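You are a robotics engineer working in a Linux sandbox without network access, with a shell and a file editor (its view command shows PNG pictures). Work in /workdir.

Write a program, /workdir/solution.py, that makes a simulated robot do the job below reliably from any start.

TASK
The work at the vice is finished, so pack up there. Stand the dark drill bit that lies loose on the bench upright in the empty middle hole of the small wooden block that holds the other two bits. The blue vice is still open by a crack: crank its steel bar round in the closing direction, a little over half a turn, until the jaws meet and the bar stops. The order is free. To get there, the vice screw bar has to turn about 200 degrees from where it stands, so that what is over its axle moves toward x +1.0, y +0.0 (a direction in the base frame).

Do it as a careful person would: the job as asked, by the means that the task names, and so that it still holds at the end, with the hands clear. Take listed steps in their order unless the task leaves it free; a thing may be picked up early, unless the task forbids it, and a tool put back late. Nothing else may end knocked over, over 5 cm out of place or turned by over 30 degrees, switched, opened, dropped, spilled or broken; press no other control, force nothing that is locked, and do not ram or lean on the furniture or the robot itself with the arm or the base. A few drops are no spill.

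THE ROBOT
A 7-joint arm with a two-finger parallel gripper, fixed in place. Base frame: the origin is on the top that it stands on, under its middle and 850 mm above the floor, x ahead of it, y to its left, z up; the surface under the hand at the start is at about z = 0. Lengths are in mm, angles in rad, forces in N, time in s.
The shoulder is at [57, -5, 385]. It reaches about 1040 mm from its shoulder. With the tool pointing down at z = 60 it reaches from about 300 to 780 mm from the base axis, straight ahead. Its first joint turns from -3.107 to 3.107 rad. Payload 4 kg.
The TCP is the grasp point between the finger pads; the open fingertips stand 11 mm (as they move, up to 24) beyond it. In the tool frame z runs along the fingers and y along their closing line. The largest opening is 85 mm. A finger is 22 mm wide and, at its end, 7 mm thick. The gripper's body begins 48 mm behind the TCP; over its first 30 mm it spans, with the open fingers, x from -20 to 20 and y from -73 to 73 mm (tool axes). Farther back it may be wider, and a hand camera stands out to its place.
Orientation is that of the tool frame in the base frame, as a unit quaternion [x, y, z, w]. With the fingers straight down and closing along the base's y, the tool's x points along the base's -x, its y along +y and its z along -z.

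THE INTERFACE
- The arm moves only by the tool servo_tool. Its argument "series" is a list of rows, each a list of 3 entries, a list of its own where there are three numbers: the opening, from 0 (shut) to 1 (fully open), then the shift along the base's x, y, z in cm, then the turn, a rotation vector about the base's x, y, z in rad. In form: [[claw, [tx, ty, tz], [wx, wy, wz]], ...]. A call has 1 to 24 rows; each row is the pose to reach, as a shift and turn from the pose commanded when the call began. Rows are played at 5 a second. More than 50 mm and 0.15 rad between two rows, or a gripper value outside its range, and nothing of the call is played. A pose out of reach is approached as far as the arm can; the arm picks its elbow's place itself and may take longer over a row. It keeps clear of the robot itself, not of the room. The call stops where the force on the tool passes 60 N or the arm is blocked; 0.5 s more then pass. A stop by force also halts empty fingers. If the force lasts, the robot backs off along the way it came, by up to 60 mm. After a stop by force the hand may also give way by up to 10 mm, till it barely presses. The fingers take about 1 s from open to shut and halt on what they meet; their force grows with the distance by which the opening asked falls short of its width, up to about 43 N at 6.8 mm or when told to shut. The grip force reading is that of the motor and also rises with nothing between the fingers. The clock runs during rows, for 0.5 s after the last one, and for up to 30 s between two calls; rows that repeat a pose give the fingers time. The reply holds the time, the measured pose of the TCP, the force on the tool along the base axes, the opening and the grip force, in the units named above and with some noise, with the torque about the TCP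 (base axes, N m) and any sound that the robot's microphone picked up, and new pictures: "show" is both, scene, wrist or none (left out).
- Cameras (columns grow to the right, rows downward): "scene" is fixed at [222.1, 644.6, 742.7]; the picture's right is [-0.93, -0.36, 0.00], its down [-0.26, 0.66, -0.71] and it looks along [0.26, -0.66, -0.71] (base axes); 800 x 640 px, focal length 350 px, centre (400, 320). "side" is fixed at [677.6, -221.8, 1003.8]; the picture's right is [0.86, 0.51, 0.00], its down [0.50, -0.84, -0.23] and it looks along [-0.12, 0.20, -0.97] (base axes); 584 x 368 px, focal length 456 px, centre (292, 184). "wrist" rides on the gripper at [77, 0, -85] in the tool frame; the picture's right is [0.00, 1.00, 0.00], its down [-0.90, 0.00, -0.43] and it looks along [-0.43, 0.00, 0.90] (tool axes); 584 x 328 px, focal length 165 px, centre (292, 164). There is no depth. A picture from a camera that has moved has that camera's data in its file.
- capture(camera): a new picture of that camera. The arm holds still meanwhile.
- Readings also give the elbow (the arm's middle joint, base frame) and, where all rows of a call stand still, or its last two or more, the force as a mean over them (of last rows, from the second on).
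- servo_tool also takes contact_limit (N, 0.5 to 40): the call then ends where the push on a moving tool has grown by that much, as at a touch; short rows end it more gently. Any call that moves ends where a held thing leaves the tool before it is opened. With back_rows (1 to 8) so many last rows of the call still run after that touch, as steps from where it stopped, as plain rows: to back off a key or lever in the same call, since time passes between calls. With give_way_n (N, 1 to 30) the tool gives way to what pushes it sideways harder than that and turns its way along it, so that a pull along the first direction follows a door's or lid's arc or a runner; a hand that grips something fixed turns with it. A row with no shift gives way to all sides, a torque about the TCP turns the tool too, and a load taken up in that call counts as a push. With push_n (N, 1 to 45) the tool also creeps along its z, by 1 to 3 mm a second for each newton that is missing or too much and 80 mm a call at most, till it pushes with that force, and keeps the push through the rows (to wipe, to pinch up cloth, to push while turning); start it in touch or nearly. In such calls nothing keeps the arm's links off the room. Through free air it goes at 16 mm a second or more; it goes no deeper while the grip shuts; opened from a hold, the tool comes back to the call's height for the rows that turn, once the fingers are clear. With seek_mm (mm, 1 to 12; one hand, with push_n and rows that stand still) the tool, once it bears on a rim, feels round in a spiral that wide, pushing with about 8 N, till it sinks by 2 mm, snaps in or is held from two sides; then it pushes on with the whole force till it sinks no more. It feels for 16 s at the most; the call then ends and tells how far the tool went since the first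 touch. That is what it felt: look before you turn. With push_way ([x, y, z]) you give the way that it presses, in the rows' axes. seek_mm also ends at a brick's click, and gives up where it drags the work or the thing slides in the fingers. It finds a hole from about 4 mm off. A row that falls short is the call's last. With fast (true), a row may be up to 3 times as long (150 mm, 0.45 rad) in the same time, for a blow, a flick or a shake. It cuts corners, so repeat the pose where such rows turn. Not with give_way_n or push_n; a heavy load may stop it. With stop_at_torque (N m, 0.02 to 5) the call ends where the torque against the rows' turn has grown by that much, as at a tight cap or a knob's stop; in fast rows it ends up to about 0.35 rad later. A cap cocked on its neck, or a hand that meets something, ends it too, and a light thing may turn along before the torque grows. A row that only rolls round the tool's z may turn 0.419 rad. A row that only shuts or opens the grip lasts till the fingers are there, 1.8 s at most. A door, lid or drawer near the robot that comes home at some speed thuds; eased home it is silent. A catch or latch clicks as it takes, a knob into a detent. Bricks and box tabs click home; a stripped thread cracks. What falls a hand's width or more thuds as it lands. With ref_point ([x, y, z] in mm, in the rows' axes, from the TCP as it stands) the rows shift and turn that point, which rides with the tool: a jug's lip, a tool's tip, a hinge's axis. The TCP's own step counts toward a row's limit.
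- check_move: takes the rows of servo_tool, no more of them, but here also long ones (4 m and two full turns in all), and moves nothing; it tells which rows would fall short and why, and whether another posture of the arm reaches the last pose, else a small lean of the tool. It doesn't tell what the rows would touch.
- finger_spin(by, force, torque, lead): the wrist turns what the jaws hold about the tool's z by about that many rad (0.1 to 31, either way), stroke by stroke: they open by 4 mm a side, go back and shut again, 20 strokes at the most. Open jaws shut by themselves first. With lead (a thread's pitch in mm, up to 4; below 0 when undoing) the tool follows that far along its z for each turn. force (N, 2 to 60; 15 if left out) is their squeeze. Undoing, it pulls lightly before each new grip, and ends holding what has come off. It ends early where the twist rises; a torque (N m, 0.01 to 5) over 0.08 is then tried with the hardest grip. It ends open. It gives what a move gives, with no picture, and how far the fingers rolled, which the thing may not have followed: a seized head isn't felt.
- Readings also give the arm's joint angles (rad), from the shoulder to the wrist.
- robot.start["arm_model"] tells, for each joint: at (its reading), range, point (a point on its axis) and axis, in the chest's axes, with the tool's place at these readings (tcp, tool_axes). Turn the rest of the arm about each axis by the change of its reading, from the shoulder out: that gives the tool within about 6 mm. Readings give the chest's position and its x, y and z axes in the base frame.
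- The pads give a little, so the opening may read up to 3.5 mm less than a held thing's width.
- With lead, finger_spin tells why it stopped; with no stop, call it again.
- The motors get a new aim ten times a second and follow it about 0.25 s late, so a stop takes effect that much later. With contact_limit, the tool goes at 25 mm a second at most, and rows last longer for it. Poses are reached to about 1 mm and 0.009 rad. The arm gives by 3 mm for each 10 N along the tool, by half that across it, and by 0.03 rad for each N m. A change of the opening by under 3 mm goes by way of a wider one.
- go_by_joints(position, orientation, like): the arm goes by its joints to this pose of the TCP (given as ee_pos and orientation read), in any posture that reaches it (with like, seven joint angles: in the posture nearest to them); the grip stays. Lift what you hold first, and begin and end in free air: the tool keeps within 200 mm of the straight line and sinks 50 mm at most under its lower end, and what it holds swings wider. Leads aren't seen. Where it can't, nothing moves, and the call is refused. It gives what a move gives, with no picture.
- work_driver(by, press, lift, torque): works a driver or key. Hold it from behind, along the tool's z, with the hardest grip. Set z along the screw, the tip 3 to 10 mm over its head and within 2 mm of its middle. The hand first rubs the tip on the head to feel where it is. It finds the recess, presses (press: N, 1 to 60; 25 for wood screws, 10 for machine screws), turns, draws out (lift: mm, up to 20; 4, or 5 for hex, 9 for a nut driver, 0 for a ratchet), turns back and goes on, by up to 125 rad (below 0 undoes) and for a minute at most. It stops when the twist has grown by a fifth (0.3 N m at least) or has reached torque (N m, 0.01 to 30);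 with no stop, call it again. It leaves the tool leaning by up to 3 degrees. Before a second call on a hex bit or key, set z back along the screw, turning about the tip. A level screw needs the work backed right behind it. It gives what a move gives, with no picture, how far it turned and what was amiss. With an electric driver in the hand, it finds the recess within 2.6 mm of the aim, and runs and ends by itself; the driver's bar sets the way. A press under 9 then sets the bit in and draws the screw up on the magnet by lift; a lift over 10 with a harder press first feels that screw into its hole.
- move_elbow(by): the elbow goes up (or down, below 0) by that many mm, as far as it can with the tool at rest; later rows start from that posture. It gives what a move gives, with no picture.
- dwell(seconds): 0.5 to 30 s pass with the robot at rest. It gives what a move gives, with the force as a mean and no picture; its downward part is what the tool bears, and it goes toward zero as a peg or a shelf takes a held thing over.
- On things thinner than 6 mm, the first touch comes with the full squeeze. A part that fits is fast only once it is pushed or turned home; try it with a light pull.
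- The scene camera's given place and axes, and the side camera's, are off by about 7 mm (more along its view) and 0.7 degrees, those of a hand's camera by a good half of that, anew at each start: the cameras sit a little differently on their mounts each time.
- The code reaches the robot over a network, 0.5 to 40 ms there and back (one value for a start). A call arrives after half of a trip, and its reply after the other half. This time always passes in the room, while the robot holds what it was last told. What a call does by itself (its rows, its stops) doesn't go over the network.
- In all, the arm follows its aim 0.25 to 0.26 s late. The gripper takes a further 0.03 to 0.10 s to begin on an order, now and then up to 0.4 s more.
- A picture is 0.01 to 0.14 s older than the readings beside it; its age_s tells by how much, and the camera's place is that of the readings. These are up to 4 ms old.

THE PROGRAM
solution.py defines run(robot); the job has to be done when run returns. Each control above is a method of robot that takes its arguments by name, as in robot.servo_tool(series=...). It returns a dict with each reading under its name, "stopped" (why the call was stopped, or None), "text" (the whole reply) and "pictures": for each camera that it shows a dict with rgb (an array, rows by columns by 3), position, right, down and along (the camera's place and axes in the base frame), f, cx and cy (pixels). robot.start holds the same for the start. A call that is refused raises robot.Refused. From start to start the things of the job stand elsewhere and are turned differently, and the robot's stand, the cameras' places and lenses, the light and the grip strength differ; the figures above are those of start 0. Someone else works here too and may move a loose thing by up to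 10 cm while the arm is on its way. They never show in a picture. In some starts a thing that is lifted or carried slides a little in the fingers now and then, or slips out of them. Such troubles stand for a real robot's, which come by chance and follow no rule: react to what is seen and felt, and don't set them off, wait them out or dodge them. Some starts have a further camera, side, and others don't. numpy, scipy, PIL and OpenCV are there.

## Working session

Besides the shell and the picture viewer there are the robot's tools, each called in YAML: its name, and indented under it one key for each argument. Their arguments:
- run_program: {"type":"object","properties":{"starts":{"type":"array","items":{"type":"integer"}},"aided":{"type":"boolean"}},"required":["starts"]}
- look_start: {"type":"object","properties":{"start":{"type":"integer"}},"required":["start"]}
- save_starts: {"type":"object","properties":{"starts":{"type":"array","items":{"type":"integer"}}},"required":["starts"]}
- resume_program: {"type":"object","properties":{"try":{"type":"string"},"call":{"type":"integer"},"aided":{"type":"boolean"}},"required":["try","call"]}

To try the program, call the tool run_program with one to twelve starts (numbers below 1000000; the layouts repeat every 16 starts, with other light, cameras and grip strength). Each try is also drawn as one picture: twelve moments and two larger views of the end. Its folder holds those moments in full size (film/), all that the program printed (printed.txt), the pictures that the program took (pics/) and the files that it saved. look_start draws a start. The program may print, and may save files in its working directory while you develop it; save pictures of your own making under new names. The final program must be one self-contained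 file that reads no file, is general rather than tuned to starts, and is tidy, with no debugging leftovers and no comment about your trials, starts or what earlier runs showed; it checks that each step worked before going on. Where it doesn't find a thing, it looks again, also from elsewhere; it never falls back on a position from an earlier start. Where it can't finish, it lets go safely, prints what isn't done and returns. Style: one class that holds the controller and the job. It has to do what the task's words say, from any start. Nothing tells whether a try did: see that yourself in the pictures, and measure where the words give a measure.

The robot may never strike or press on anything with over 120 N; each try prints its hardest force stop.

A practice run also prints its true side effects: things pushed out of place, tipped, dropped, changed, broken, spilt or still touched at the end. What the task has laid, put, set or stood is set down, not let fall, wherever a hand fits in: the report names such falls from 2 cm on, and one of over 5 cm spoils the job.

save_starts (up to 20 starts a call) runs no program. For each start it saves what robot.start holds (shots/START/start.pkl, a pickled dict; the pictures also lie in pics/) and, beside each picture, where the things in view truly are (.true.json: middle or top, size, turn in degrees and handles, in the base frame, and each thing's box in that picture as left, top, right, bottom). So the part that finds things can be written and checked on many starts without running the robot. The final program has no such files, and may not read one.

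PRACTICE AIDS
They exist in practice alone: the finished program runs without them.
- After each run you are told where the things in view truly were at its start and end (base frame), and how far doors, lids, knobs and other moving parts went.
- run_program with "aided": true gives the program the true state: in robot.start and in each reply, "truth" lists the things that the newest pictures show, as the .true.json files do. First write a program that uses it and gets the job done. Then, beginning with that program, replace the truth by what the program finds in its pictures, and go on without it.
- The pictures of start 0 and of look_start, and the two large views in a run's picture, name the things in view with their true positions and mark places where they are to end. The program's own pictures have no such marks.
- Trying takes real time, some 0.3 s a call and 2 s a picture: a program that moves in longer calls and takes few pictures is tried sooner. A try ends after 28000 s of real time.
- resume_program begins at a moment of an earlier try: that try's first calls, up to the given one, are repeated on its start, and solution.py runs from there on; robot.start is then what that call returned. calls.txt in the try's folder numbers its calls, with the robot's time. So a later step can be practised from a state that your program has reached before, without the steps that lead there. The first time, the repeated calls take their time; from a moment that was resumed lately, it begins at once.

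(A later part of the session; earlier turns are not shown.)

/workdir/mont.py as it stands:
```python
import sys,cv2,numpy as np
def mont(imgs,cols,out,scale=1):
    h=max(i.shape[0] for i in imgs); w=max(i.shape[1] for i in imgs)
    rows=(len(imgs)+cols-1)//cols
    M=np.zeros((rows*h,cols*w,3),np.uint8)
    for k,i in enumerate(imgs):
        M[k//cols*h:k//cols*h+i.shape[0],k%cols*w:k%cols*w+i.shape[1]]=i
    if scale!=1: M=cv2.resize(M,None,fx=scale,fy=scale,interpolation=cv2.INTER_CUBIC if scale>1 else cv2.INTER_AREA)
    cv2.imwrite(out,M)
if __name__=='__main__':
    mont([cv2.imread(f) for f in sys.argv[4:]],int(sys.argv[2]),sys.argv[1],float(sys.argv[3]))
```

View /workdir/v/side.png

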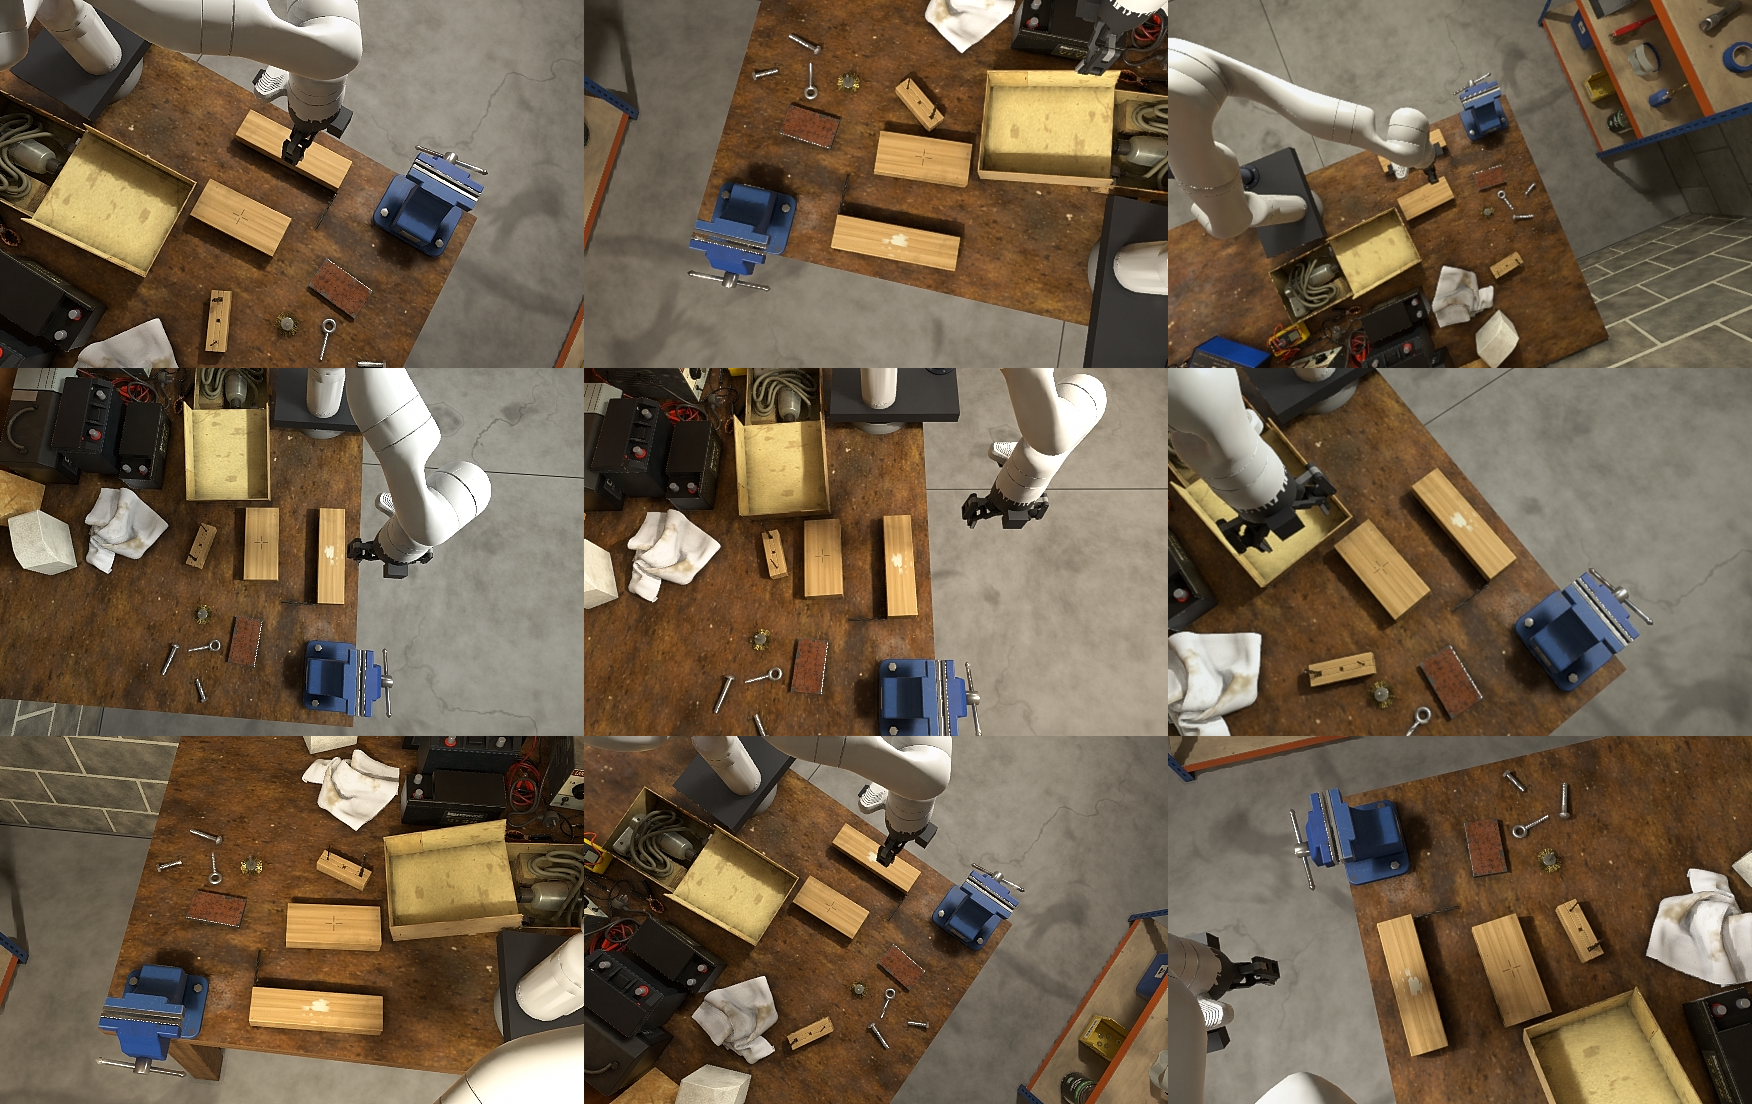

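View /workdir/v/wrist.png

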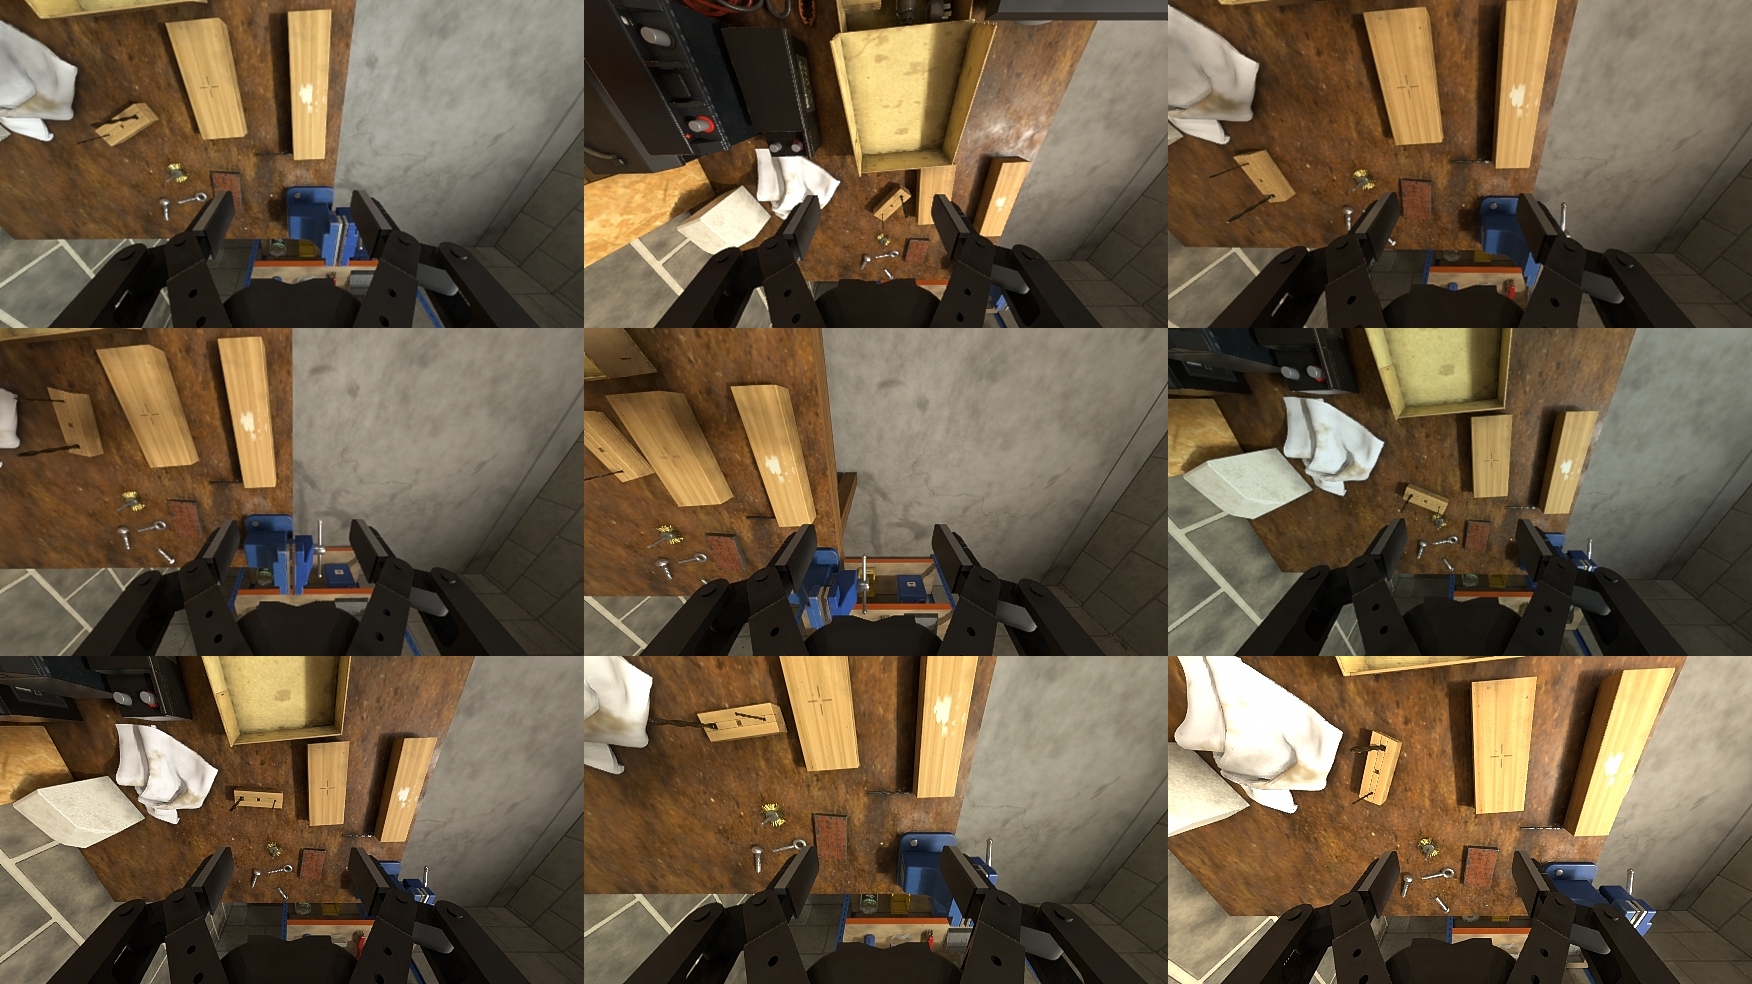

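View /workdir/v/scene.png

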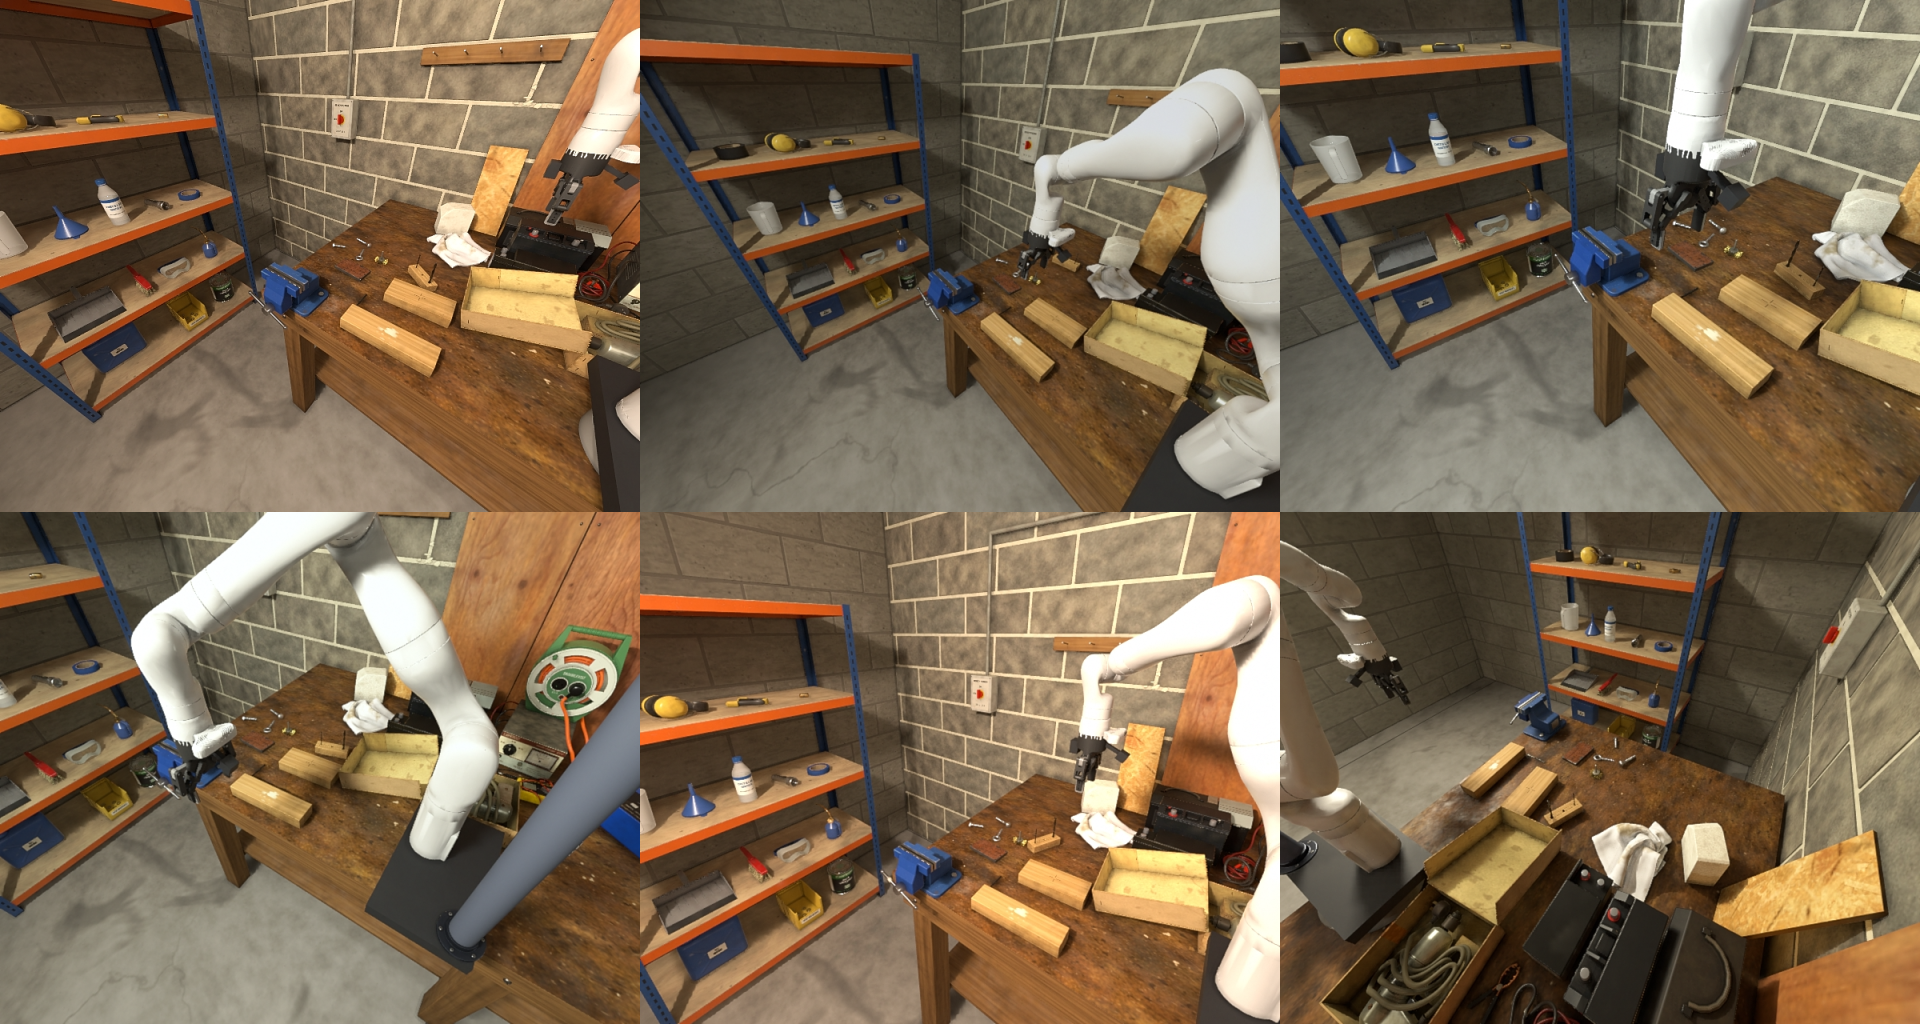

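```bash
cd /workdir; cat > devlib.py <<'E'
import numpy as np, pickle, time
from scipy.spatial.transform import Rotation as Rot
def unit(v):
    v=np.asarray(v,float); return v/np.linalg.norm(v)
def frame(z,x):
    z=unit(z); x=np.asarray(x,float); x=unit(x-z*(x@z)); return np.column_stack([x,np.cross(z,x),z])
def down(yaw=0,tilt=0):
    "yaw 0: camera towards the base; tilt>0: fingers point away from the camera side"
    return Rot.from_euler('z',yaw,degrees=True).as_matrix()@Rot.from_euler('y',-tilt,degrees=True).as_matrix()@np.diag([-1.,1,-1])
class Dev:
    def __init__(s,robot):
        s.r=robot; s.last=robot.start; s.claw=min(1,robot.start['finger_gap']/85); s.log=[]
    @property
    def p(s): return np.array(s.last['ee_pos'],float)
    @property
    def R(s): return Rot.from_quat(s.last['orientation']).as_matrix()
    def rows(s,p,R,step=45,ang=0.14):
        d=np.asarray(p,float)-s.p; w=Rot.from_matrix(R@s.R.T).as_rotvec()
        n=int(max(1,np.ceil(np.linalg.norm(d)/step),np.ceil(np.linalg.norm(w)/ang)))
        return [[s.claw,list(d*k/n/10),list(w*k/n)] for k in range(1,n+1)]
    def move(s,p,R=None,step=45,ang=0.14,hold=0,**kw):
        R=s.R if R is None else R
        for _ in range(6):
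            rows=s.rows(p,R,step,ang); rows+= [rows[-1]]*hold
            s.last=s.r.servo_tool(series=rows[:24],**kw)
            if s.last['stopped']: print('STOP',s.last['stopped'])
            if len(rows)<=24 or s.last['stopped']: break
        return s.last
    def grip(s,c,n=1,**kw):
        s.claw=c; s.last=s.r.servo_tool(series=[[c,[0,0,0],[0,0,0]]]*n,**kw); return s.last
    def snap(s,tag='',cam='wrist'):
        r=s.r.capture(camera=cam)
        if 'ee_pos' in r: s.last=r
        s.log.append((tag,r)); return r
    def save(s,name='log.pkl'): pickle.dump(s.log,open(name,'wb'))
    def say(s,t=''):
        l=s.last; print(t,'t',l['t'],'p',l['ee_pos'],'F',l['wrist_force'],'T',l['torque'],'gap',l['finger_gap'],l['finger_force'],'q',l['joint angles'])
    def truth(s,name,r=None):
        tr=(r or s.last).get('truth')
        if isinstance(tr,dict): tr=tr.get('things',tr)
        for t in tr or []:
            if t['name']==name: return t
E
cat > e1.py <<'E'
def run(robot):
    d=Dev(robot)
    print(robot.start.get('truth'))
    print([a for a in dir(robot) if not a.startswith('_')])
    d.move([650,-28,200],down(0)); d.say(); r=d.snap('a'); print(r['text'], r.keys())
    d.move([670,-28,90],down(0)); d.say(); d.snap('b')
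    d.move([650,-28,120],down(0));
    d.move([651,-50,120],down(90)); d.say(); d.snap('c')
    d.move([651,-50,60],down(90)); d.say(); d.snap('d')
    d.move([651,-50,200],down(90));
    d.move([600,-346,200],down(0)); d.say(); d.snap('e')
    d.move([640,-346,130],down(0)); d.say(); d.snap('f')
    d.grip(0); d.snap('g'); d.grip(0.07); d.snap('h');d.grip(1)
    d.move([640,-346,230],down(0));
    d.move([760,198,230],down(0,25)); d.say(); d.snap('i')
    d.move([780,280,150],down(-30,35)); d.say(); d.snap('j')
    print(robot.check_move(series=d.rows([900,198,60],down(0,30),step=30))['text'])
    d.save()
E
cat devlib.py e1.py > solution.py
```

```text
(no output)
```

run_program:
  starts: [0]
  aided: true

```text
start 0: the program ran to its end; ended at 21 s after 25 calls; force stops 0; side effects: none; picture: runs/002_start0/film.png
truly, at the start (base frame, mm): medium drill bit middle [651.0, -28.0, 3.0], turned 180.0 degrees; bit block slot top [574.0, -346.0, 7.0], turned 117.0 degrees; vice screw bar middle [830.0, 198.0, 46.0], turned to 200.0 degrees (shut 0.0, open 200.0); timber batten middle [520.0, 50.0, 20.0], turned -178.0 degrees; marked pine block middle [500.0, -140.0, 18.0], turned -176.0 degrees; vice jaw middle [830.0, 124.0, 70.0], slid to 3.3 (shut 0.0, open 80.0); rusty steel plate middle [760.0, -160.0, 6.0], turned 175.0 degrees; thick drill bit middle [555.0, -308.0, 61.0], turned 117.0 degrees; wire wheel middle [700.0, -280.0, 25.0], turned -180.0 degrees
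truly, at the end (base frame, mm): medium drill bit middle [651.0, -28.0, 3.0], turned 180.0 degrees; bit block slot top [574.0, -346.0, 7.0], turned 117.0 degrees; vice screw bar middle [830.0, 198.0, 46.0], turned to 200.0 degrees (shut 0.0, open 200.0); vice jaw middle [830.0, 124.0, 70.0], slid to 3.3 (shut 0.0, open 80.0); timber batten middle [520.0, 50.0, 20.0], turned -178.0 degrees
truly, parts that move: vice screw bar turns from 0 (shut) to 200 (open) degrees: 200 at the start, 200 to 200 on the way, 200 at the end; vice jaw slides from 0 (shut) to 80 (open) mm: 3.3 at the start, 3.3 to 3.3 on the way, 3.3 at the end
'medium drill bit', 'centre': [651.0, -28.0, 3.0], 'size': [6.0, 6.0, 94.0], 'yaw': 180.0, 'tilt': 90, 'foot_top_z': [-1.0, 7.0]}, {'name': 'bit block slot', 'top': [574.0, -346.0, 7.0], 'size': [7.0, 7.0], 'yaw': 117.0}, {'name': 'vice screw bar', 'centre': [830.0, 198.0, 46.0], 'handles': [[830.0, 200.0, 46.0]], 'moves': 'turns', 'axis': [0.0, -1.0, 0.0], 'pivot': [830.0, 182.0, 46.0], 'now': 200.0, 'shut_open': [0.0, 200.0]}, {'name': 'timber batten', 'centre': [520.0, 50.0, 20.0], 'size': [260.0, 70.0, 40.0], 'yaw': -178.0, 'tilt': 0, 'foot_top_z': [0.0, 40.0]}, {'name': 'marked pine block', 'centre': [500.0, -140.0, 18.0], 'size': [200.0, 90.0, 35.0], 'yaw': -176.0, 'tilt': 0, 'foot_top_z': [0.0, 35.0]}, {'name': 'vice jaw', 'centre': [830.0, 124.0, 70.0], 'moves': 'slides', 'axis': [0.0, 1.0, 0.0], 'now': 3.3, 'shut_open': [0.0, 80.0]}, {'name': 'rusty steel plate', 'centre': [760.0, -160.0, 6.0], 'size': [120.0, 70.0, 12.0], 'yaw': 175.0, 'tilt': 0, 'foot_top_z': [0.0, 12.0]}, {'name': 'thick drill bit', 'centre': [555.0, -308.0, 61.0], 'size': [8.0, 8.0, 106.0], 'yaw': 117.0, 'tilt': 0, 'foot_top_z': [8.0, 114.0]}, {'name': 'wire wheel',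 'centre': [700.0, -280.0, 25.0], 'size': [50.0, 50.0, 49.0], 'yaw': -180.0, 'tilt': 180, 'foot_top_z': [0.0, 49.0]}]
['Refused', 'start']
 t 1.3 p [649.0, -28.6, 199.7] F [0.4, 0.0, -0.7] T [-0.01, 0.04, 0.01] gap 85.4 0.1 q [-0.466, 1.059, -0.97, 1.21, 0.85, 1.279, 2.669]
taken dict_keys(['stopped', 'text', 'taken', 'truth', 'pictures'])
 t 2.5 p [671.7, -27.2, 90.4] F [0.7, 0.3, 0.5] T [0.01, 0.03, 0.0] gap 85.4 0.0 q [-0.415, 1.243, -0.897, 1.162, 0.948, 1.145, 2.649]
 t 5.6 p [649.2, -36.6, 119.2] F [-0.1, 0.4, 0.7] T [-0.01, 0.03, -0.01] gap 85.4 0.1 q [-0.562, 1.59, -1.709, 1.258, 1.632, 1.696, 3.061]
 t 6.4 p [649.1, -37.1, 119.5] F [-0.6, -0.9, -1.0] T [0.0, -0.03, -0.01] gap 85.4 0.0 q [-0.562, 1.588, -1.709, 1.258, 1.632, 1.696, 3.061]
 t 9.7 p [614.9, -249.1, 175.7] F [0.8, -0.2, 0.3] T [0.01, -0.05, 0.01] gap 85.4 0.0 q [-0.881, 1.496, -1.735, 1.143, 1.571, 1.747, 3.06]
 t 11.2 p [614.8, -257.0, 172.6] F [0.1, 0.6, 0.2] T [0.01, -0.02, 0.0] gap 85.4 0.0 q [-0.887, 1.51, -1.749, 1.133, 1.592, 1.754, 3.061]
 t 19.2 p [759.8, 198.2, 230.4] F [0.6, 0.7, -0.1] T [-0.02, -0.02, 0.02] gap 84.6 0.1 q [-0.124, 1.414, -1.67, 1.129, 1.838, 1.504, 2.128]
 t 21.3 p [780.4, 278.0, 147.8] F [-0.6, -0.5, -0.2] T [0.04, 0.01, -0.03] gap 84.6 0.0 q [0.246, 1.527, -1.466, 0.812, 2.082, 1.531, 1.545]
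every row is in reach
```

```bash
cd /workdir; ls runs/002_start0 runs/002_start0/pics; cat runs/002_start0/calls.txt | cut -c1-200 | head -30; python3 mont.py v/a.png 3 1 $(ls runs/002_start0/pics/*wrist.png | sed -n '2,3p;6,11p')
```

```text
runs/002_start0:
calls.txt
film
film.png
log.pkl
pics
printed.txt
solution.py

runs/002_start0/pics:
000_scene.json
000_scene.png
000_side.json
000_side.png
000_wrist.json
000_wrist.png
002_wrist.json
002_wrist.png
004_wrist.json
004_wrist.png
008_wrist.json
008_wrist.png
010_wrist.json
010_wrist.png
013_wrist.json
013_wrist.png
016_wrist.json
016_wrist.png
018_wrist.json
018_wrist.png
020_wrist.json
020_wrist.png
025_wrist.json
025_wrist.png
027_wrist.json
027_wrist.png
1 1.3 s servo_tool
2 1.3 s capture
3 2.5 s servo_tool
4 2.5 s capture
5 3.4 s servo_tool
6 5.6 s servo_tool
7 5.7 s capture
8 6.4 s servo_tool
9 6.4 s capture
10 7.2 s servo_tool
11 9.7 s servo_tool
12 9.7 s capture
13 11.2 s servo_tool
14 11.2 s capture
15 13.0 s servo_tool
16 13.0 s capture
17 13.9 s servo_tool
18 14.0 s capture
19 15.7 s servo_tool
20 16.4 s servo_tool
21 19.2 s servo_tool
22 19.2 s capture
23 21.3 s servo_tool
24 21.3 s capture
25 21.4 s check_move
```

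View /workdir/v/a.png

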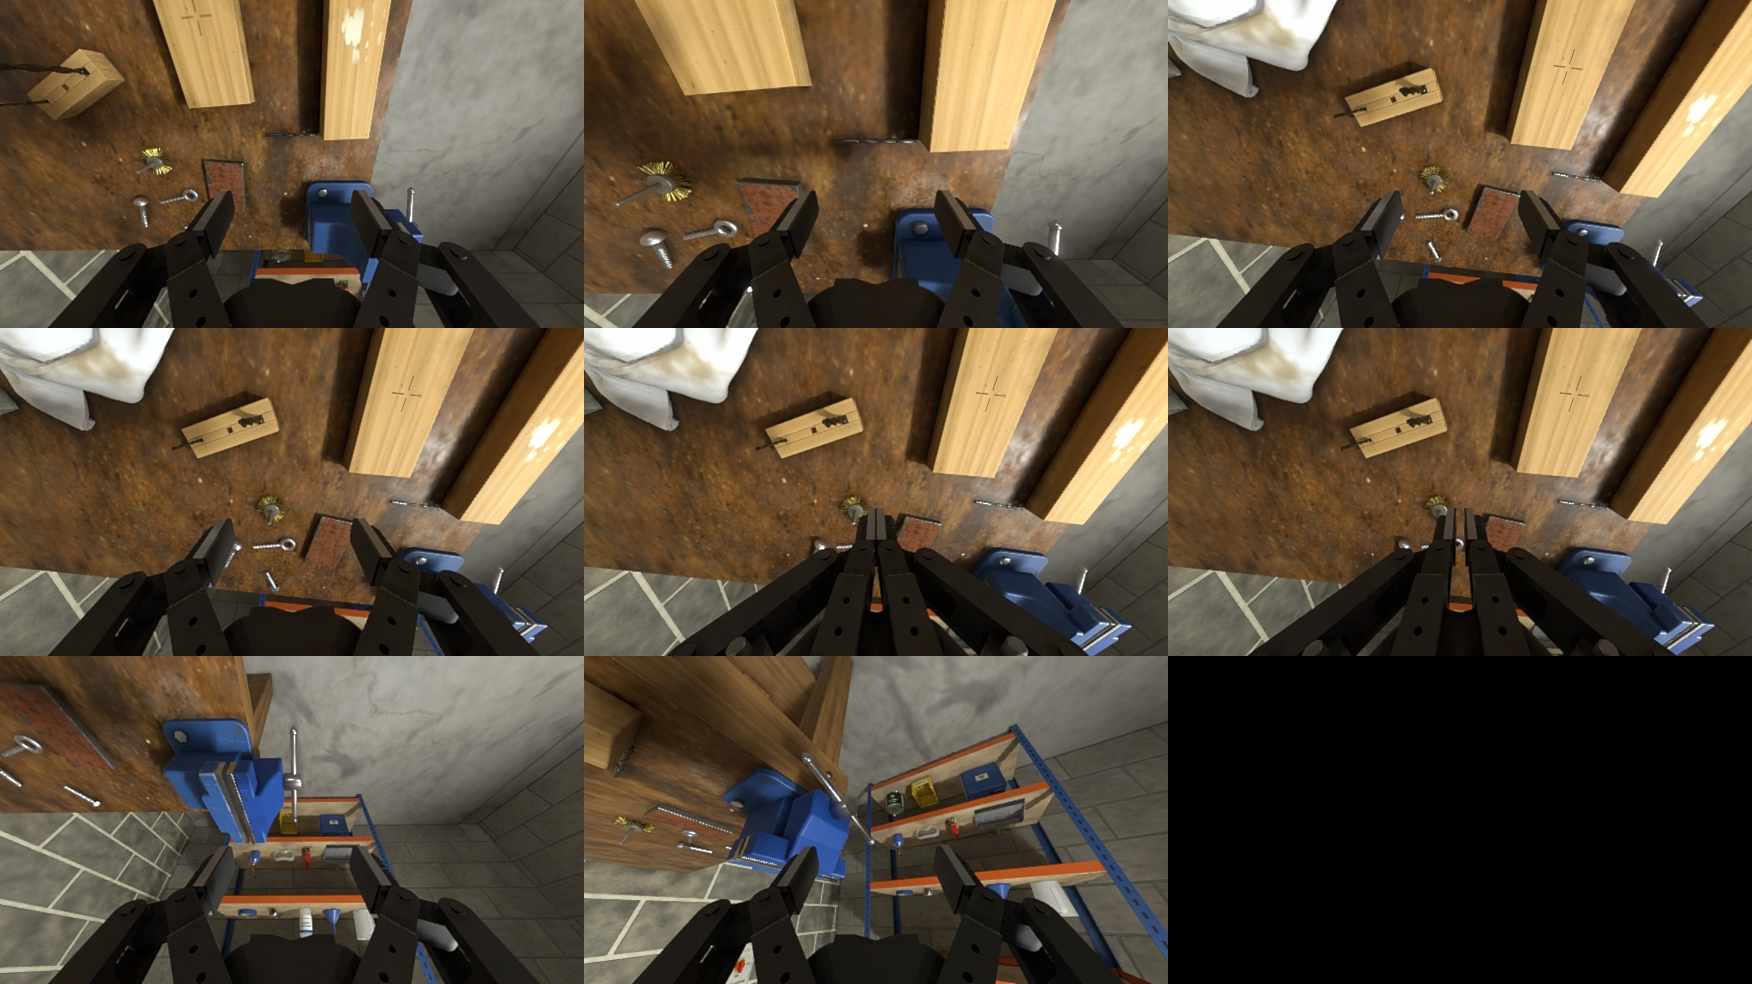

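```bash
cd /workdir; cat > crop.py <<'E'
import cv2,sys
from mont import mont
# out cols scale gamma file:x0,y0,x1,y1 ...
ims=[]
for a in sys.argv[5:]:
    f,b=a.split(':'); x0,y0,x1,y1=map(int,b.split(','))
    im=cv2.imread(f)[y0:y1,x0:x1]
    ims.append((255*(im/255.)**float(sys.argv[4])).astype('uint8'))
mont(ims,int(sys.argv[2]),sys.argv[1],float(sys.argv[3]))
E
P=runs/002_start0/pics; python3 crop.py v/a.png 2 4 0.7 $P/004_wrist.png:220,90,370,190 $P/016_wrist.png:160,50,310,150 $P/025_wrist.png:180,60,330,180 $P/027_wrist.png:150,80,310,200
```

```text
(no output)
```

View /workdir/v/a.png

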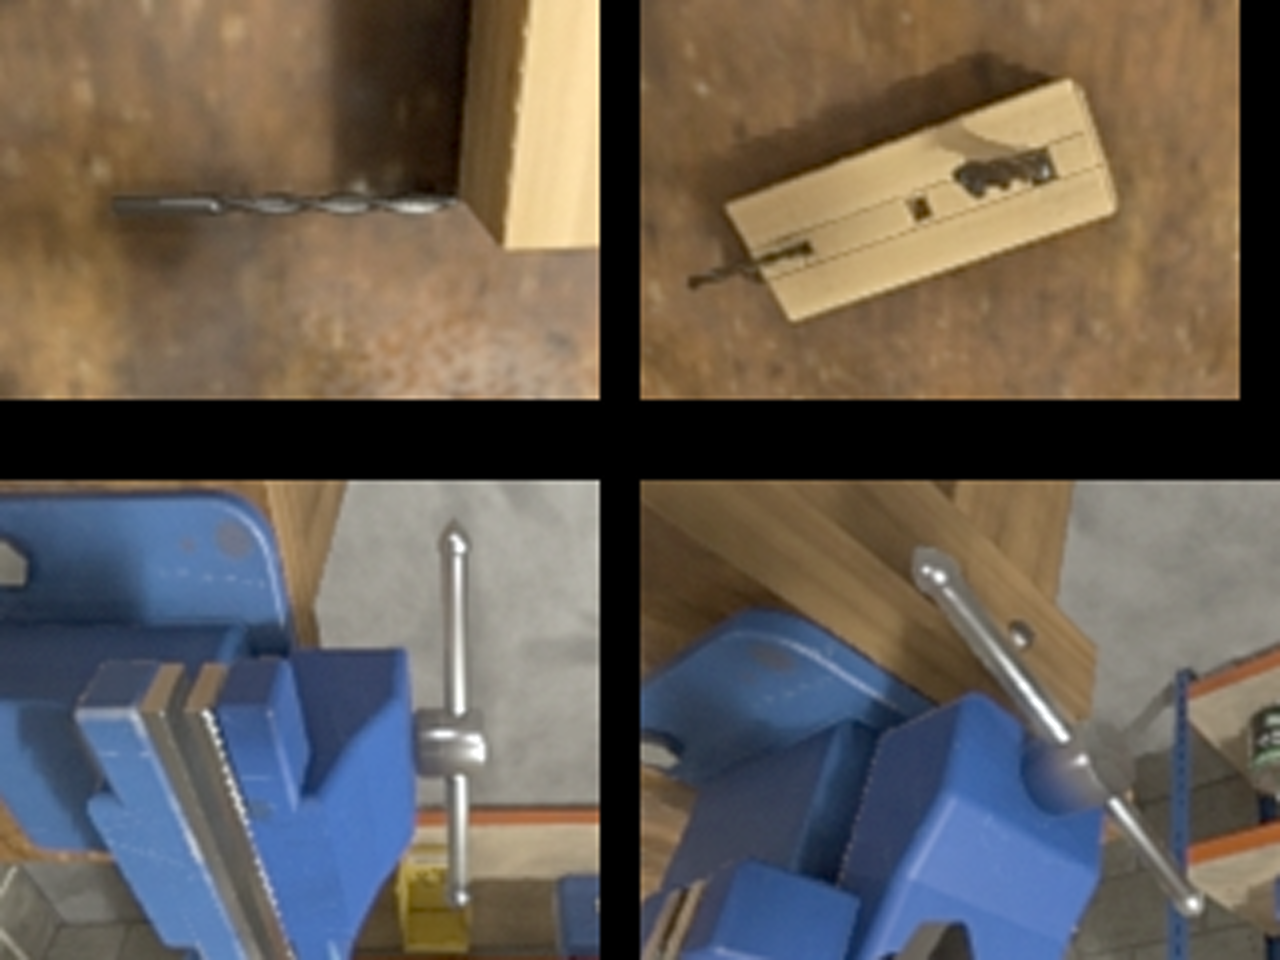

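```bash
cd /workdir; cat >> devlib.py <<'E'
class Kin:
    def __init__(s,start):
        m=start['arm_model']; c=np.array([0,0,start['chest position'][2]])
        s.at=np.array(m['at']); s.lim=np.array(m['range']); s.pt=np.array(m['point'])+c
        s.ax=np.array([unit(a) for a in m['axis']]); s.tcp=np.array(m['tcp'])+c
        s.R0=Rot.from_quat(start['orientation']).as_matrix()
    def fk(s,q):
        M=Rot.from_rotvec(s.ax*(q-s.at)[:,None]).as_matrix()
        R=np.eye(3); t=np.zeros(3); P=[];A=[]
        for i in range(7):
            P.append(R@s.pt[i]+t); A.append(R@s.ax[i])
            t=t+R@(s.pt[i]-M[i]@s.pt[i]); R=R@M[i]
        return R@s.tcp+t,R@s.R0,np.array(P),np.array(A)
    def ik(s,p,R,q,it=80,margin=0.08):
        q=np.array(q,float)
        for k in range(it):
            pp,RR,P,A=s.fk(q)
            e=np.r_[(p-pp)/400,Rot.from_matrix(R@RR.T).as_rotvec()]
            J=np.vstack([np.cross(A,pp-P).T/400,A.T])
            Ji=J.T@np.linalg.inv(J@J.T+1e-3*np.eye(6))
            n=np.zeros(7); n[2]=-0.3*q[2]*(k<it-15)
            dq=Ji@e+(np.eye(7)-Ji@J)@n
            q=np.clip(q+dq/max(1,np.abs(dq).max()/0.4),s.lim[:,0]+margin,s.lim[:,1]-margin)
        return q,np.linalg.norm(e)*400
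    def best(s,p,R):
        out=[]
        for q5,q6 in((0,1.1),(1.5,1.1),(-1.5,1.1),(0,-1)):
            for q7 in(-2,0,2):
                q,e=s.ik(np.asarray(p,float),R,[np.arctan2(p[1],p[0]),0.8,0,1.3,q5,q6,q7],40)
                if e<2: out.append((np.sum((q/np.array([9,9,1,9,3,3,3]))**4)+(q[5]<0)*.2,q))
        return min(out,key=lambda a:a[0])[1] if out else None
def jump(d,p,R):
    K=Kin(d.r.start); q=K.best(p,R)
    d.last=d.r.go_by_joints(position=list(map(float,p)),orientation=list(Rot.from_matrix(R).as_quat()),like=list(q))
    print('like',q.round(2)); d.say('jump')
E
cat > e2.py <<'E'
def run(robot):
    d=Dev(robot); TH=30
    b=np.array(d.truth('medium drill bit')['centre'])
    def bit(tag):
        d.last=robot.servo_tool(series=[[d.claw,[0,0,0],[0,0,0]]]*3,show='wrist'); d.log.append((tag,d.last))
        t=d.truth('medium drill bit'); print(tag,t and {k:t[k] for k in('centre','yaw','tilt','foot_top_z')}); d.say()
    R=down(90,-TH)   # camera on -y side, fingers pointing to -y
    print(R.round(2))
    jump(d,b+[0,0,250],R)
    d.grip(0.25)
    corner=np.array([-11,0,24.])
    g=np.array([b[0],-22,0.])
    p=g-R@corner
    d.move(p+[0,0,60],R); bit('above')
    d.move(p+[0,0,6],R); d.say()
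    r=d.move(p+[0,0,-4],R,contact_limit=3,step=2); print(r['text'])
    bit('touch')
    d.move(d.p+[0,0,0.7],R); d.say()
    d.grip(0,2); bit('shut')
    d.move(d.p+[0,-20,20],R); d.move(d.p+[0,0,130],R);bit('lifted')
    R2=Rot.from_euler('x',90,degrees=True).as_matrix()@R
    R2=Rot.from_euler('z',-110,degrees=True).as_matrix()@R2
    print(R2.round(2))
    d.move([650,-60,200],R2); bit('upright')
    d.save()
E
cat devlib.py e2.py > solution.py
```

```text
(no output)
```

run_program:
  starts: [0]
  aided: true

```text
start 0: the program ran to its end; ended at 34 s after 15 calls; force stops 0; side effects: none; picture: runs/003_start0/film.png
truly, at the start (base frame, mm): medium drill bit middle [651.0, -28.0, 3.0], turned 180.0 degrees; bit block slot top [574.0, -346.0, 7.0], turned 117.0 degrees; vice screw bar middle [830.0, 198.0, 46.0], turned to 200.0 degrees (shut 0.0, open 200.0); timber batten middle [520.0, 50.0, 20.0], turned -178.0 degrees; marked pine block middle [500.0, -140.0, 18.0], turned -176.0 degrees; vice jaw middle [830.0, 124.0, 70.0], slid to 3.3 (shut 0.0, open 80.0); rusty steel plate middle [760.0, -160.0, 6.0], turned 175.0 degrees; thick drill bit middle [555.0, -308.0, 61.0], turned 117.0 degrees; wire wheel middle [700.0, -280.0, 25.0], turned -180.0 degrees
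truly, at the end (base frame, mm): medium drill bit middle [654.0, -51.0, 3.0], turned 180.0 degrees; bit block slot top [574.0, -346.0, 7.0], turned 117.0 degrees; vice screw bar middle [830.0, 198.0, 46.0], turned to 200.0 degrees (shut 0.0, open 200.0); rusty steel plate middle [760.0, -160.0, 6.0], turned 175.0 degrees; timber batten middle [520.0, 50.0, 20.0], turned -178.0 degrees; marked pine block middle [500.0, -140.0, 18.0], turned -176.0 degrees; vice jaw middle [830.0, 124.0, 70.0], slid to 3.3 (shut 0.0, open 80.0); wire wheel middle [700.0, -280.0, 25.0], turned -180.0 degrees; thick drill bit middle [555.0, -308.0, 61.0], turned 117.0 degrees; eye bolt middle [785.0, -265.0, 4.0], turned -75.0 degrees; drill bit block middle [574.0, -346.0, 15.0], turned 117.0 degrees; bolt middle [890.0, -260.0, 9.0], turned -152.0 degrees; coach bolt middle [820.0, -350.0, 12.0], turned -20.0 degrees; cardboard box lid middle [265.0, -248.0, 76.0], turned -175.0 degrees
truly, parts that move: vice screw bar turns from 0 (shut) to 200 (open) degrees: 200 at the start, 200 to 200 on the way, 200 at the end; vice jaw slides from 0 (shut) to 80 (open) mm: 3.3 at the start, 3.3 to 3.3 on the way, 3.3 at the end
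[ 0.23  0.87  0.03  1.15  0.51  1.28 -1.96]
jump t 13.8 p [650.8, -27.6, 253.2] F [0.4, 0.0, -0.7] T [-0.01, 0.04, 0.01] gap 85.4 0.1 q [0.257, 0.862, 0.094, 1.161, 0.469, 1.257, -1.939]
above {'centre': [651.0, -28.0, 3.0], 'yaw': 180.0, 'tilt': 90, 'foot_top_z': [-1.0, 7.0]}
 t 17.9 p [651.8, -19.8, 85.7] F [-0.3, -1.4, 0.6] T [0.02, 0.01, 0.03] gap 21.8 0.0 q [0.272, 1.115, 0.106, 1.211, 0.494, 0.998, -2.096]
 t 19.1 p [650.0, -19.5, 32.4] F [-0.2, 0.8, 0.2] T [0.0, -0.01, 0.0] gap 21.8 0.0 q [0.276, 1.213, 0.105, 1.19, 0.52, 0.941, -2.155]
STOP stopped in row 6: the force on the tool changed by as much as was asked; the commanded pose now lies on the row's line, as far along as the tool got
t: 20.8
ee_pos: [650.9, -19.7, 26.3]
orientation: [0.683, -0.682, 0.183, 0.185]
wrist_force: [-0.4, -0.6, -0.4]
torque: [-0.04, 0.0, -0.03]
finger_gap: 21.8
finger_force: 0.0
joint angles: [0.276, 1.225, 0.108, 1.182, 0.517, 0.937, -2.155]
elbow: [443.5, 103.9, 526.4]
joints allow a turn about the tool's z of: [1.745, -5.585]
chest position: [-0.1, -0.2, 384.9]
chest axes: [[1.0, 0.0, 0.0], [0.0, 1.0, 0.0], [0.0, 0.0, 1.0]]
stopped in row 6: the force on the tool changed by as much as was asked; the commanded pose now lies on the row's line, as far along as the tool got
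touch {'centre': [651.0, -28.0, 3.0], 'yaw': 180.0, 'tilt': 90, 'foot_top_z': [-1.0, 7.0]}
 t 21.9 p [650.9, -19.7, 26.3] F [-1.4, 0.7, 0.9] T [0.01, 0.01, -0.01] gap 21.8 0.0 q [0.276, 1.225, 0.106, 1.182, 0.517, 0.937, -2.155]
 t 22.7 p [650.8, -19.8, 26.3] F [0.3, 0.2, -1.1] T [0.01, 0.01, -0.01] gap 21.8 0.0 q [0.276, 1.223, 0.11, 1.187, 0.515, 0.93, -2.166]
shut {'centre': [651.0, -28.0, 3.0], 'yaw': 180.0, 'tilt': 90, 'foot_top_z': [-1.0, 7.0]}
 t 25.4 p [651.1, -19.5, 27.6] F [-0.5, -0.1, 0.3] T [0.0, 0.0, -0.02] gap 5.7 41.3 q [0.276, 1.222, 0.11, 1.187, 0.515, 0.93, -2.166]
STOP stopped in row 3: the held thing left the tool; the commanded pose is now the measured one
lifted {'centre': [654.0, -51.0, 3.0], 'yaw': 180.0, 'tilt': 90, 'foot_top_z': [-1.0, 7.0]}
 t 28.4 p [652.7, -39.4, 97.4] F [-0.8, -0.9, -0.3] T [-0.04, -0.03, 0.03] gap 0.0 34.5 q [0.25, 1.084, 0.122, 1.244, 0.497, 0.972, -2.066]
[[-0.47  0.34  0.81]
 [ 0.17  0.94 -0.3 ]
 [-0.87  0.   -0.5 ]]
upright {'centre': [654.0, -51.0, 3.0], 'yaw': 180.0, 'tilt': 90, 'foot_top_z': [-1.0, 7.0]}
 t 33.6 p [649.5, -59.5, 200.9] F [0.3, -0.3, -0.1] T [-0.02, -0.01, 0.04] gap 0.0 34.6 q [-0.12, 0.866, -0.291, 2.213, -0.543, -1.079, -2.875]
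```

```bash
cd /workdir; ls runs/003_start0/pics | grep png; head -5 runs/003_start0/printed.txt; python3 mont.py v/a.png 2 1.3 $(ls runs/003_start0/pics/*wrist.png | sed -n '2,5p')
```

```text
000_scene.png
000_side.png
000_wrist.png
005_wrist.png
009_wrist.png
013_wrist.png
016_wrist.png
019_wrist.png
[[-0.   -1.   -0.  ]
 [-0.87  0.   -0.5 ]
 [ 0.5   0.   -0.87]]
like [ 0.23  0.87  0.03  1.15  0.51  1.28 -1.96]
jump t 13.8 p [650.8, -27.6, 253.2] F [0.4, 0.0, -0.7] T [-0.01, 0.04, 0.01] gap 85.4 0.1 q [0.257, 0.862, 0.094, 1.161, 0.469, 1.257, -1.939]
```

View /workdir/v/a.png

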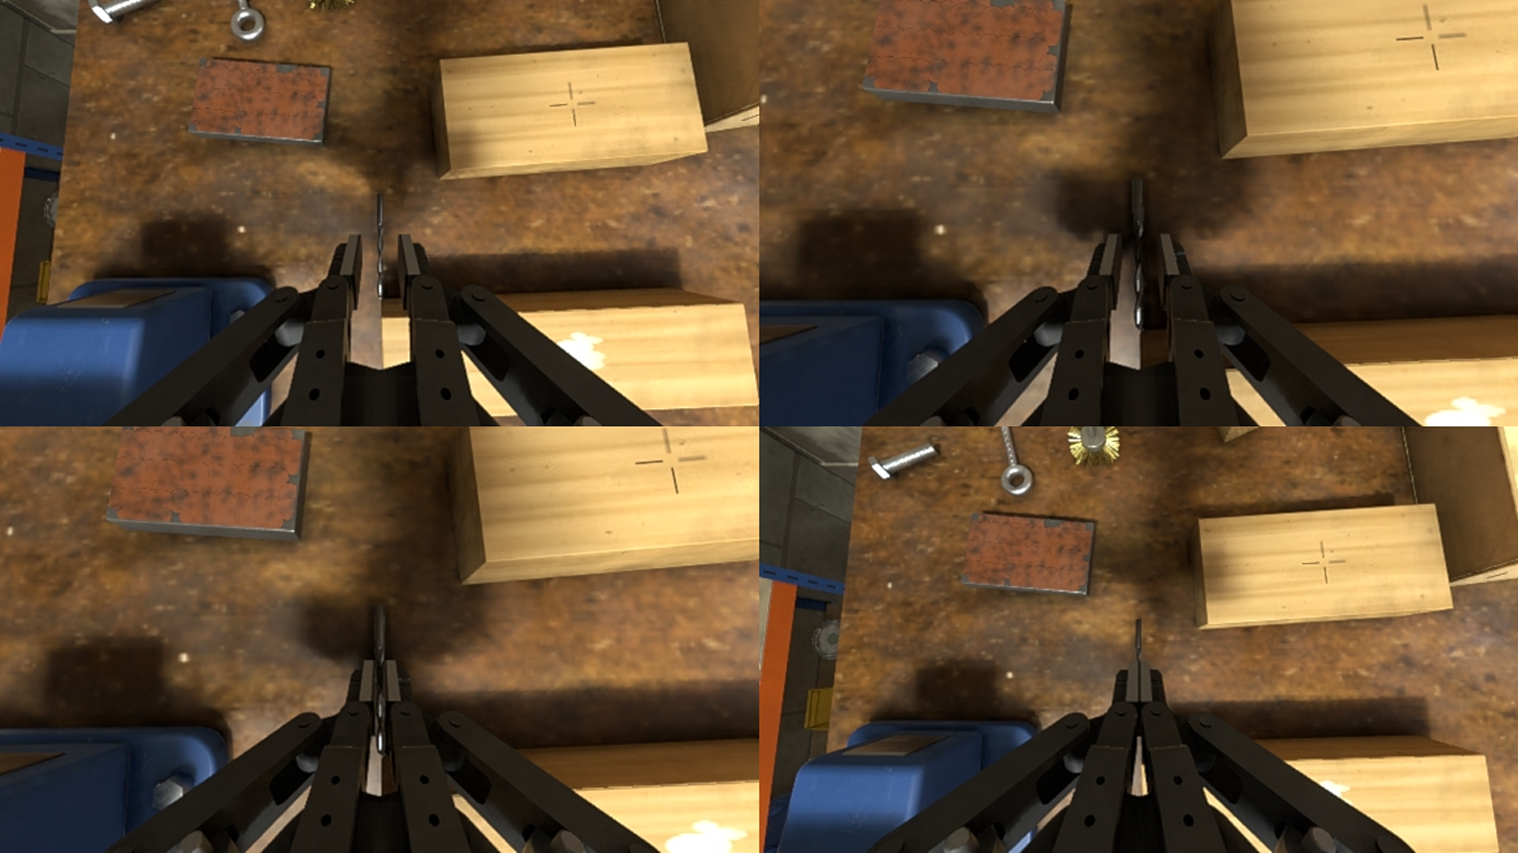

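```bash
cd /workdir; cat > e3.py <<'E'
def run(robot):
    d=Dev(robot)
    def bit(tag,n=2):
        d.last=robot.servo_tool(series=[[d.claw,[0,0,0],[0,0,0]]]*n,show='wrist'); d.log.append((tag,d.last))
        t=d.truth('medium drill bit'); print('  ',tag,t and [t[k] for k in('centre','yaw','tilt','foot_top_z')],d.last['ee_pos'],d.last['finger_gap'],d.last['finger_force'],d.last['wrist_force'])
        return t
    b=np.array(d.truth('medium drill bit')['centre'])
    jump(d,b+[0,0,200],down(90,0))
    d.grip(0.25)
    for TH,off,clr in((0,10,0.3),(0,35,0.3),(15,35,-0.3),(30,35,-0.3),(40,35,-0.3)):
        print('tilt',TH,'off',off,'clr',clr)
        b=np.array(bit('find')['centre'])
        R=down(90,-TH)
        corner=np.array([-11 if TH else 0,0,24.])
        p=np.array([b[0],b[1]+off,0.])-R@corner
        d.move(p+[0,0,40],R); d.move(p+[0,0,5],R)
        r=d.move(p+[0,0,-4],R,contact_limit=3,step=2)
        d.last=robot.servo_tool(series=[[d.claw,[0,0,clr/10],[0,0,0]]]*2)
        d.grip(0,2); bit('shut'); p0=d.p
        d.move(p0+[0,-5,20],R,step=10); bit('up')
        bit('wait',20)
        if d.last['finger_gap']>3:
            d.move(p0+[0,-5,150],R); bit('high')
            d.move(d.p,Rot.from_euler('x',70,degrees=True).as_matrix()@R); bit('turned',10)
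            d.move(d.p,R); bit('back')
        p1=np.array([651,-100+off,0.])-R@corner
        d.move(p1+[0,0,15],R); d.move(p1+[0,0,-3],R,contact_limit=3,step=3)
        d.grip(0.25,2); d.move(d.p+[0,0,70],R)
    d.save()
E
cat devlib.py e3.py > solution.py
```

```text
(no output)
```

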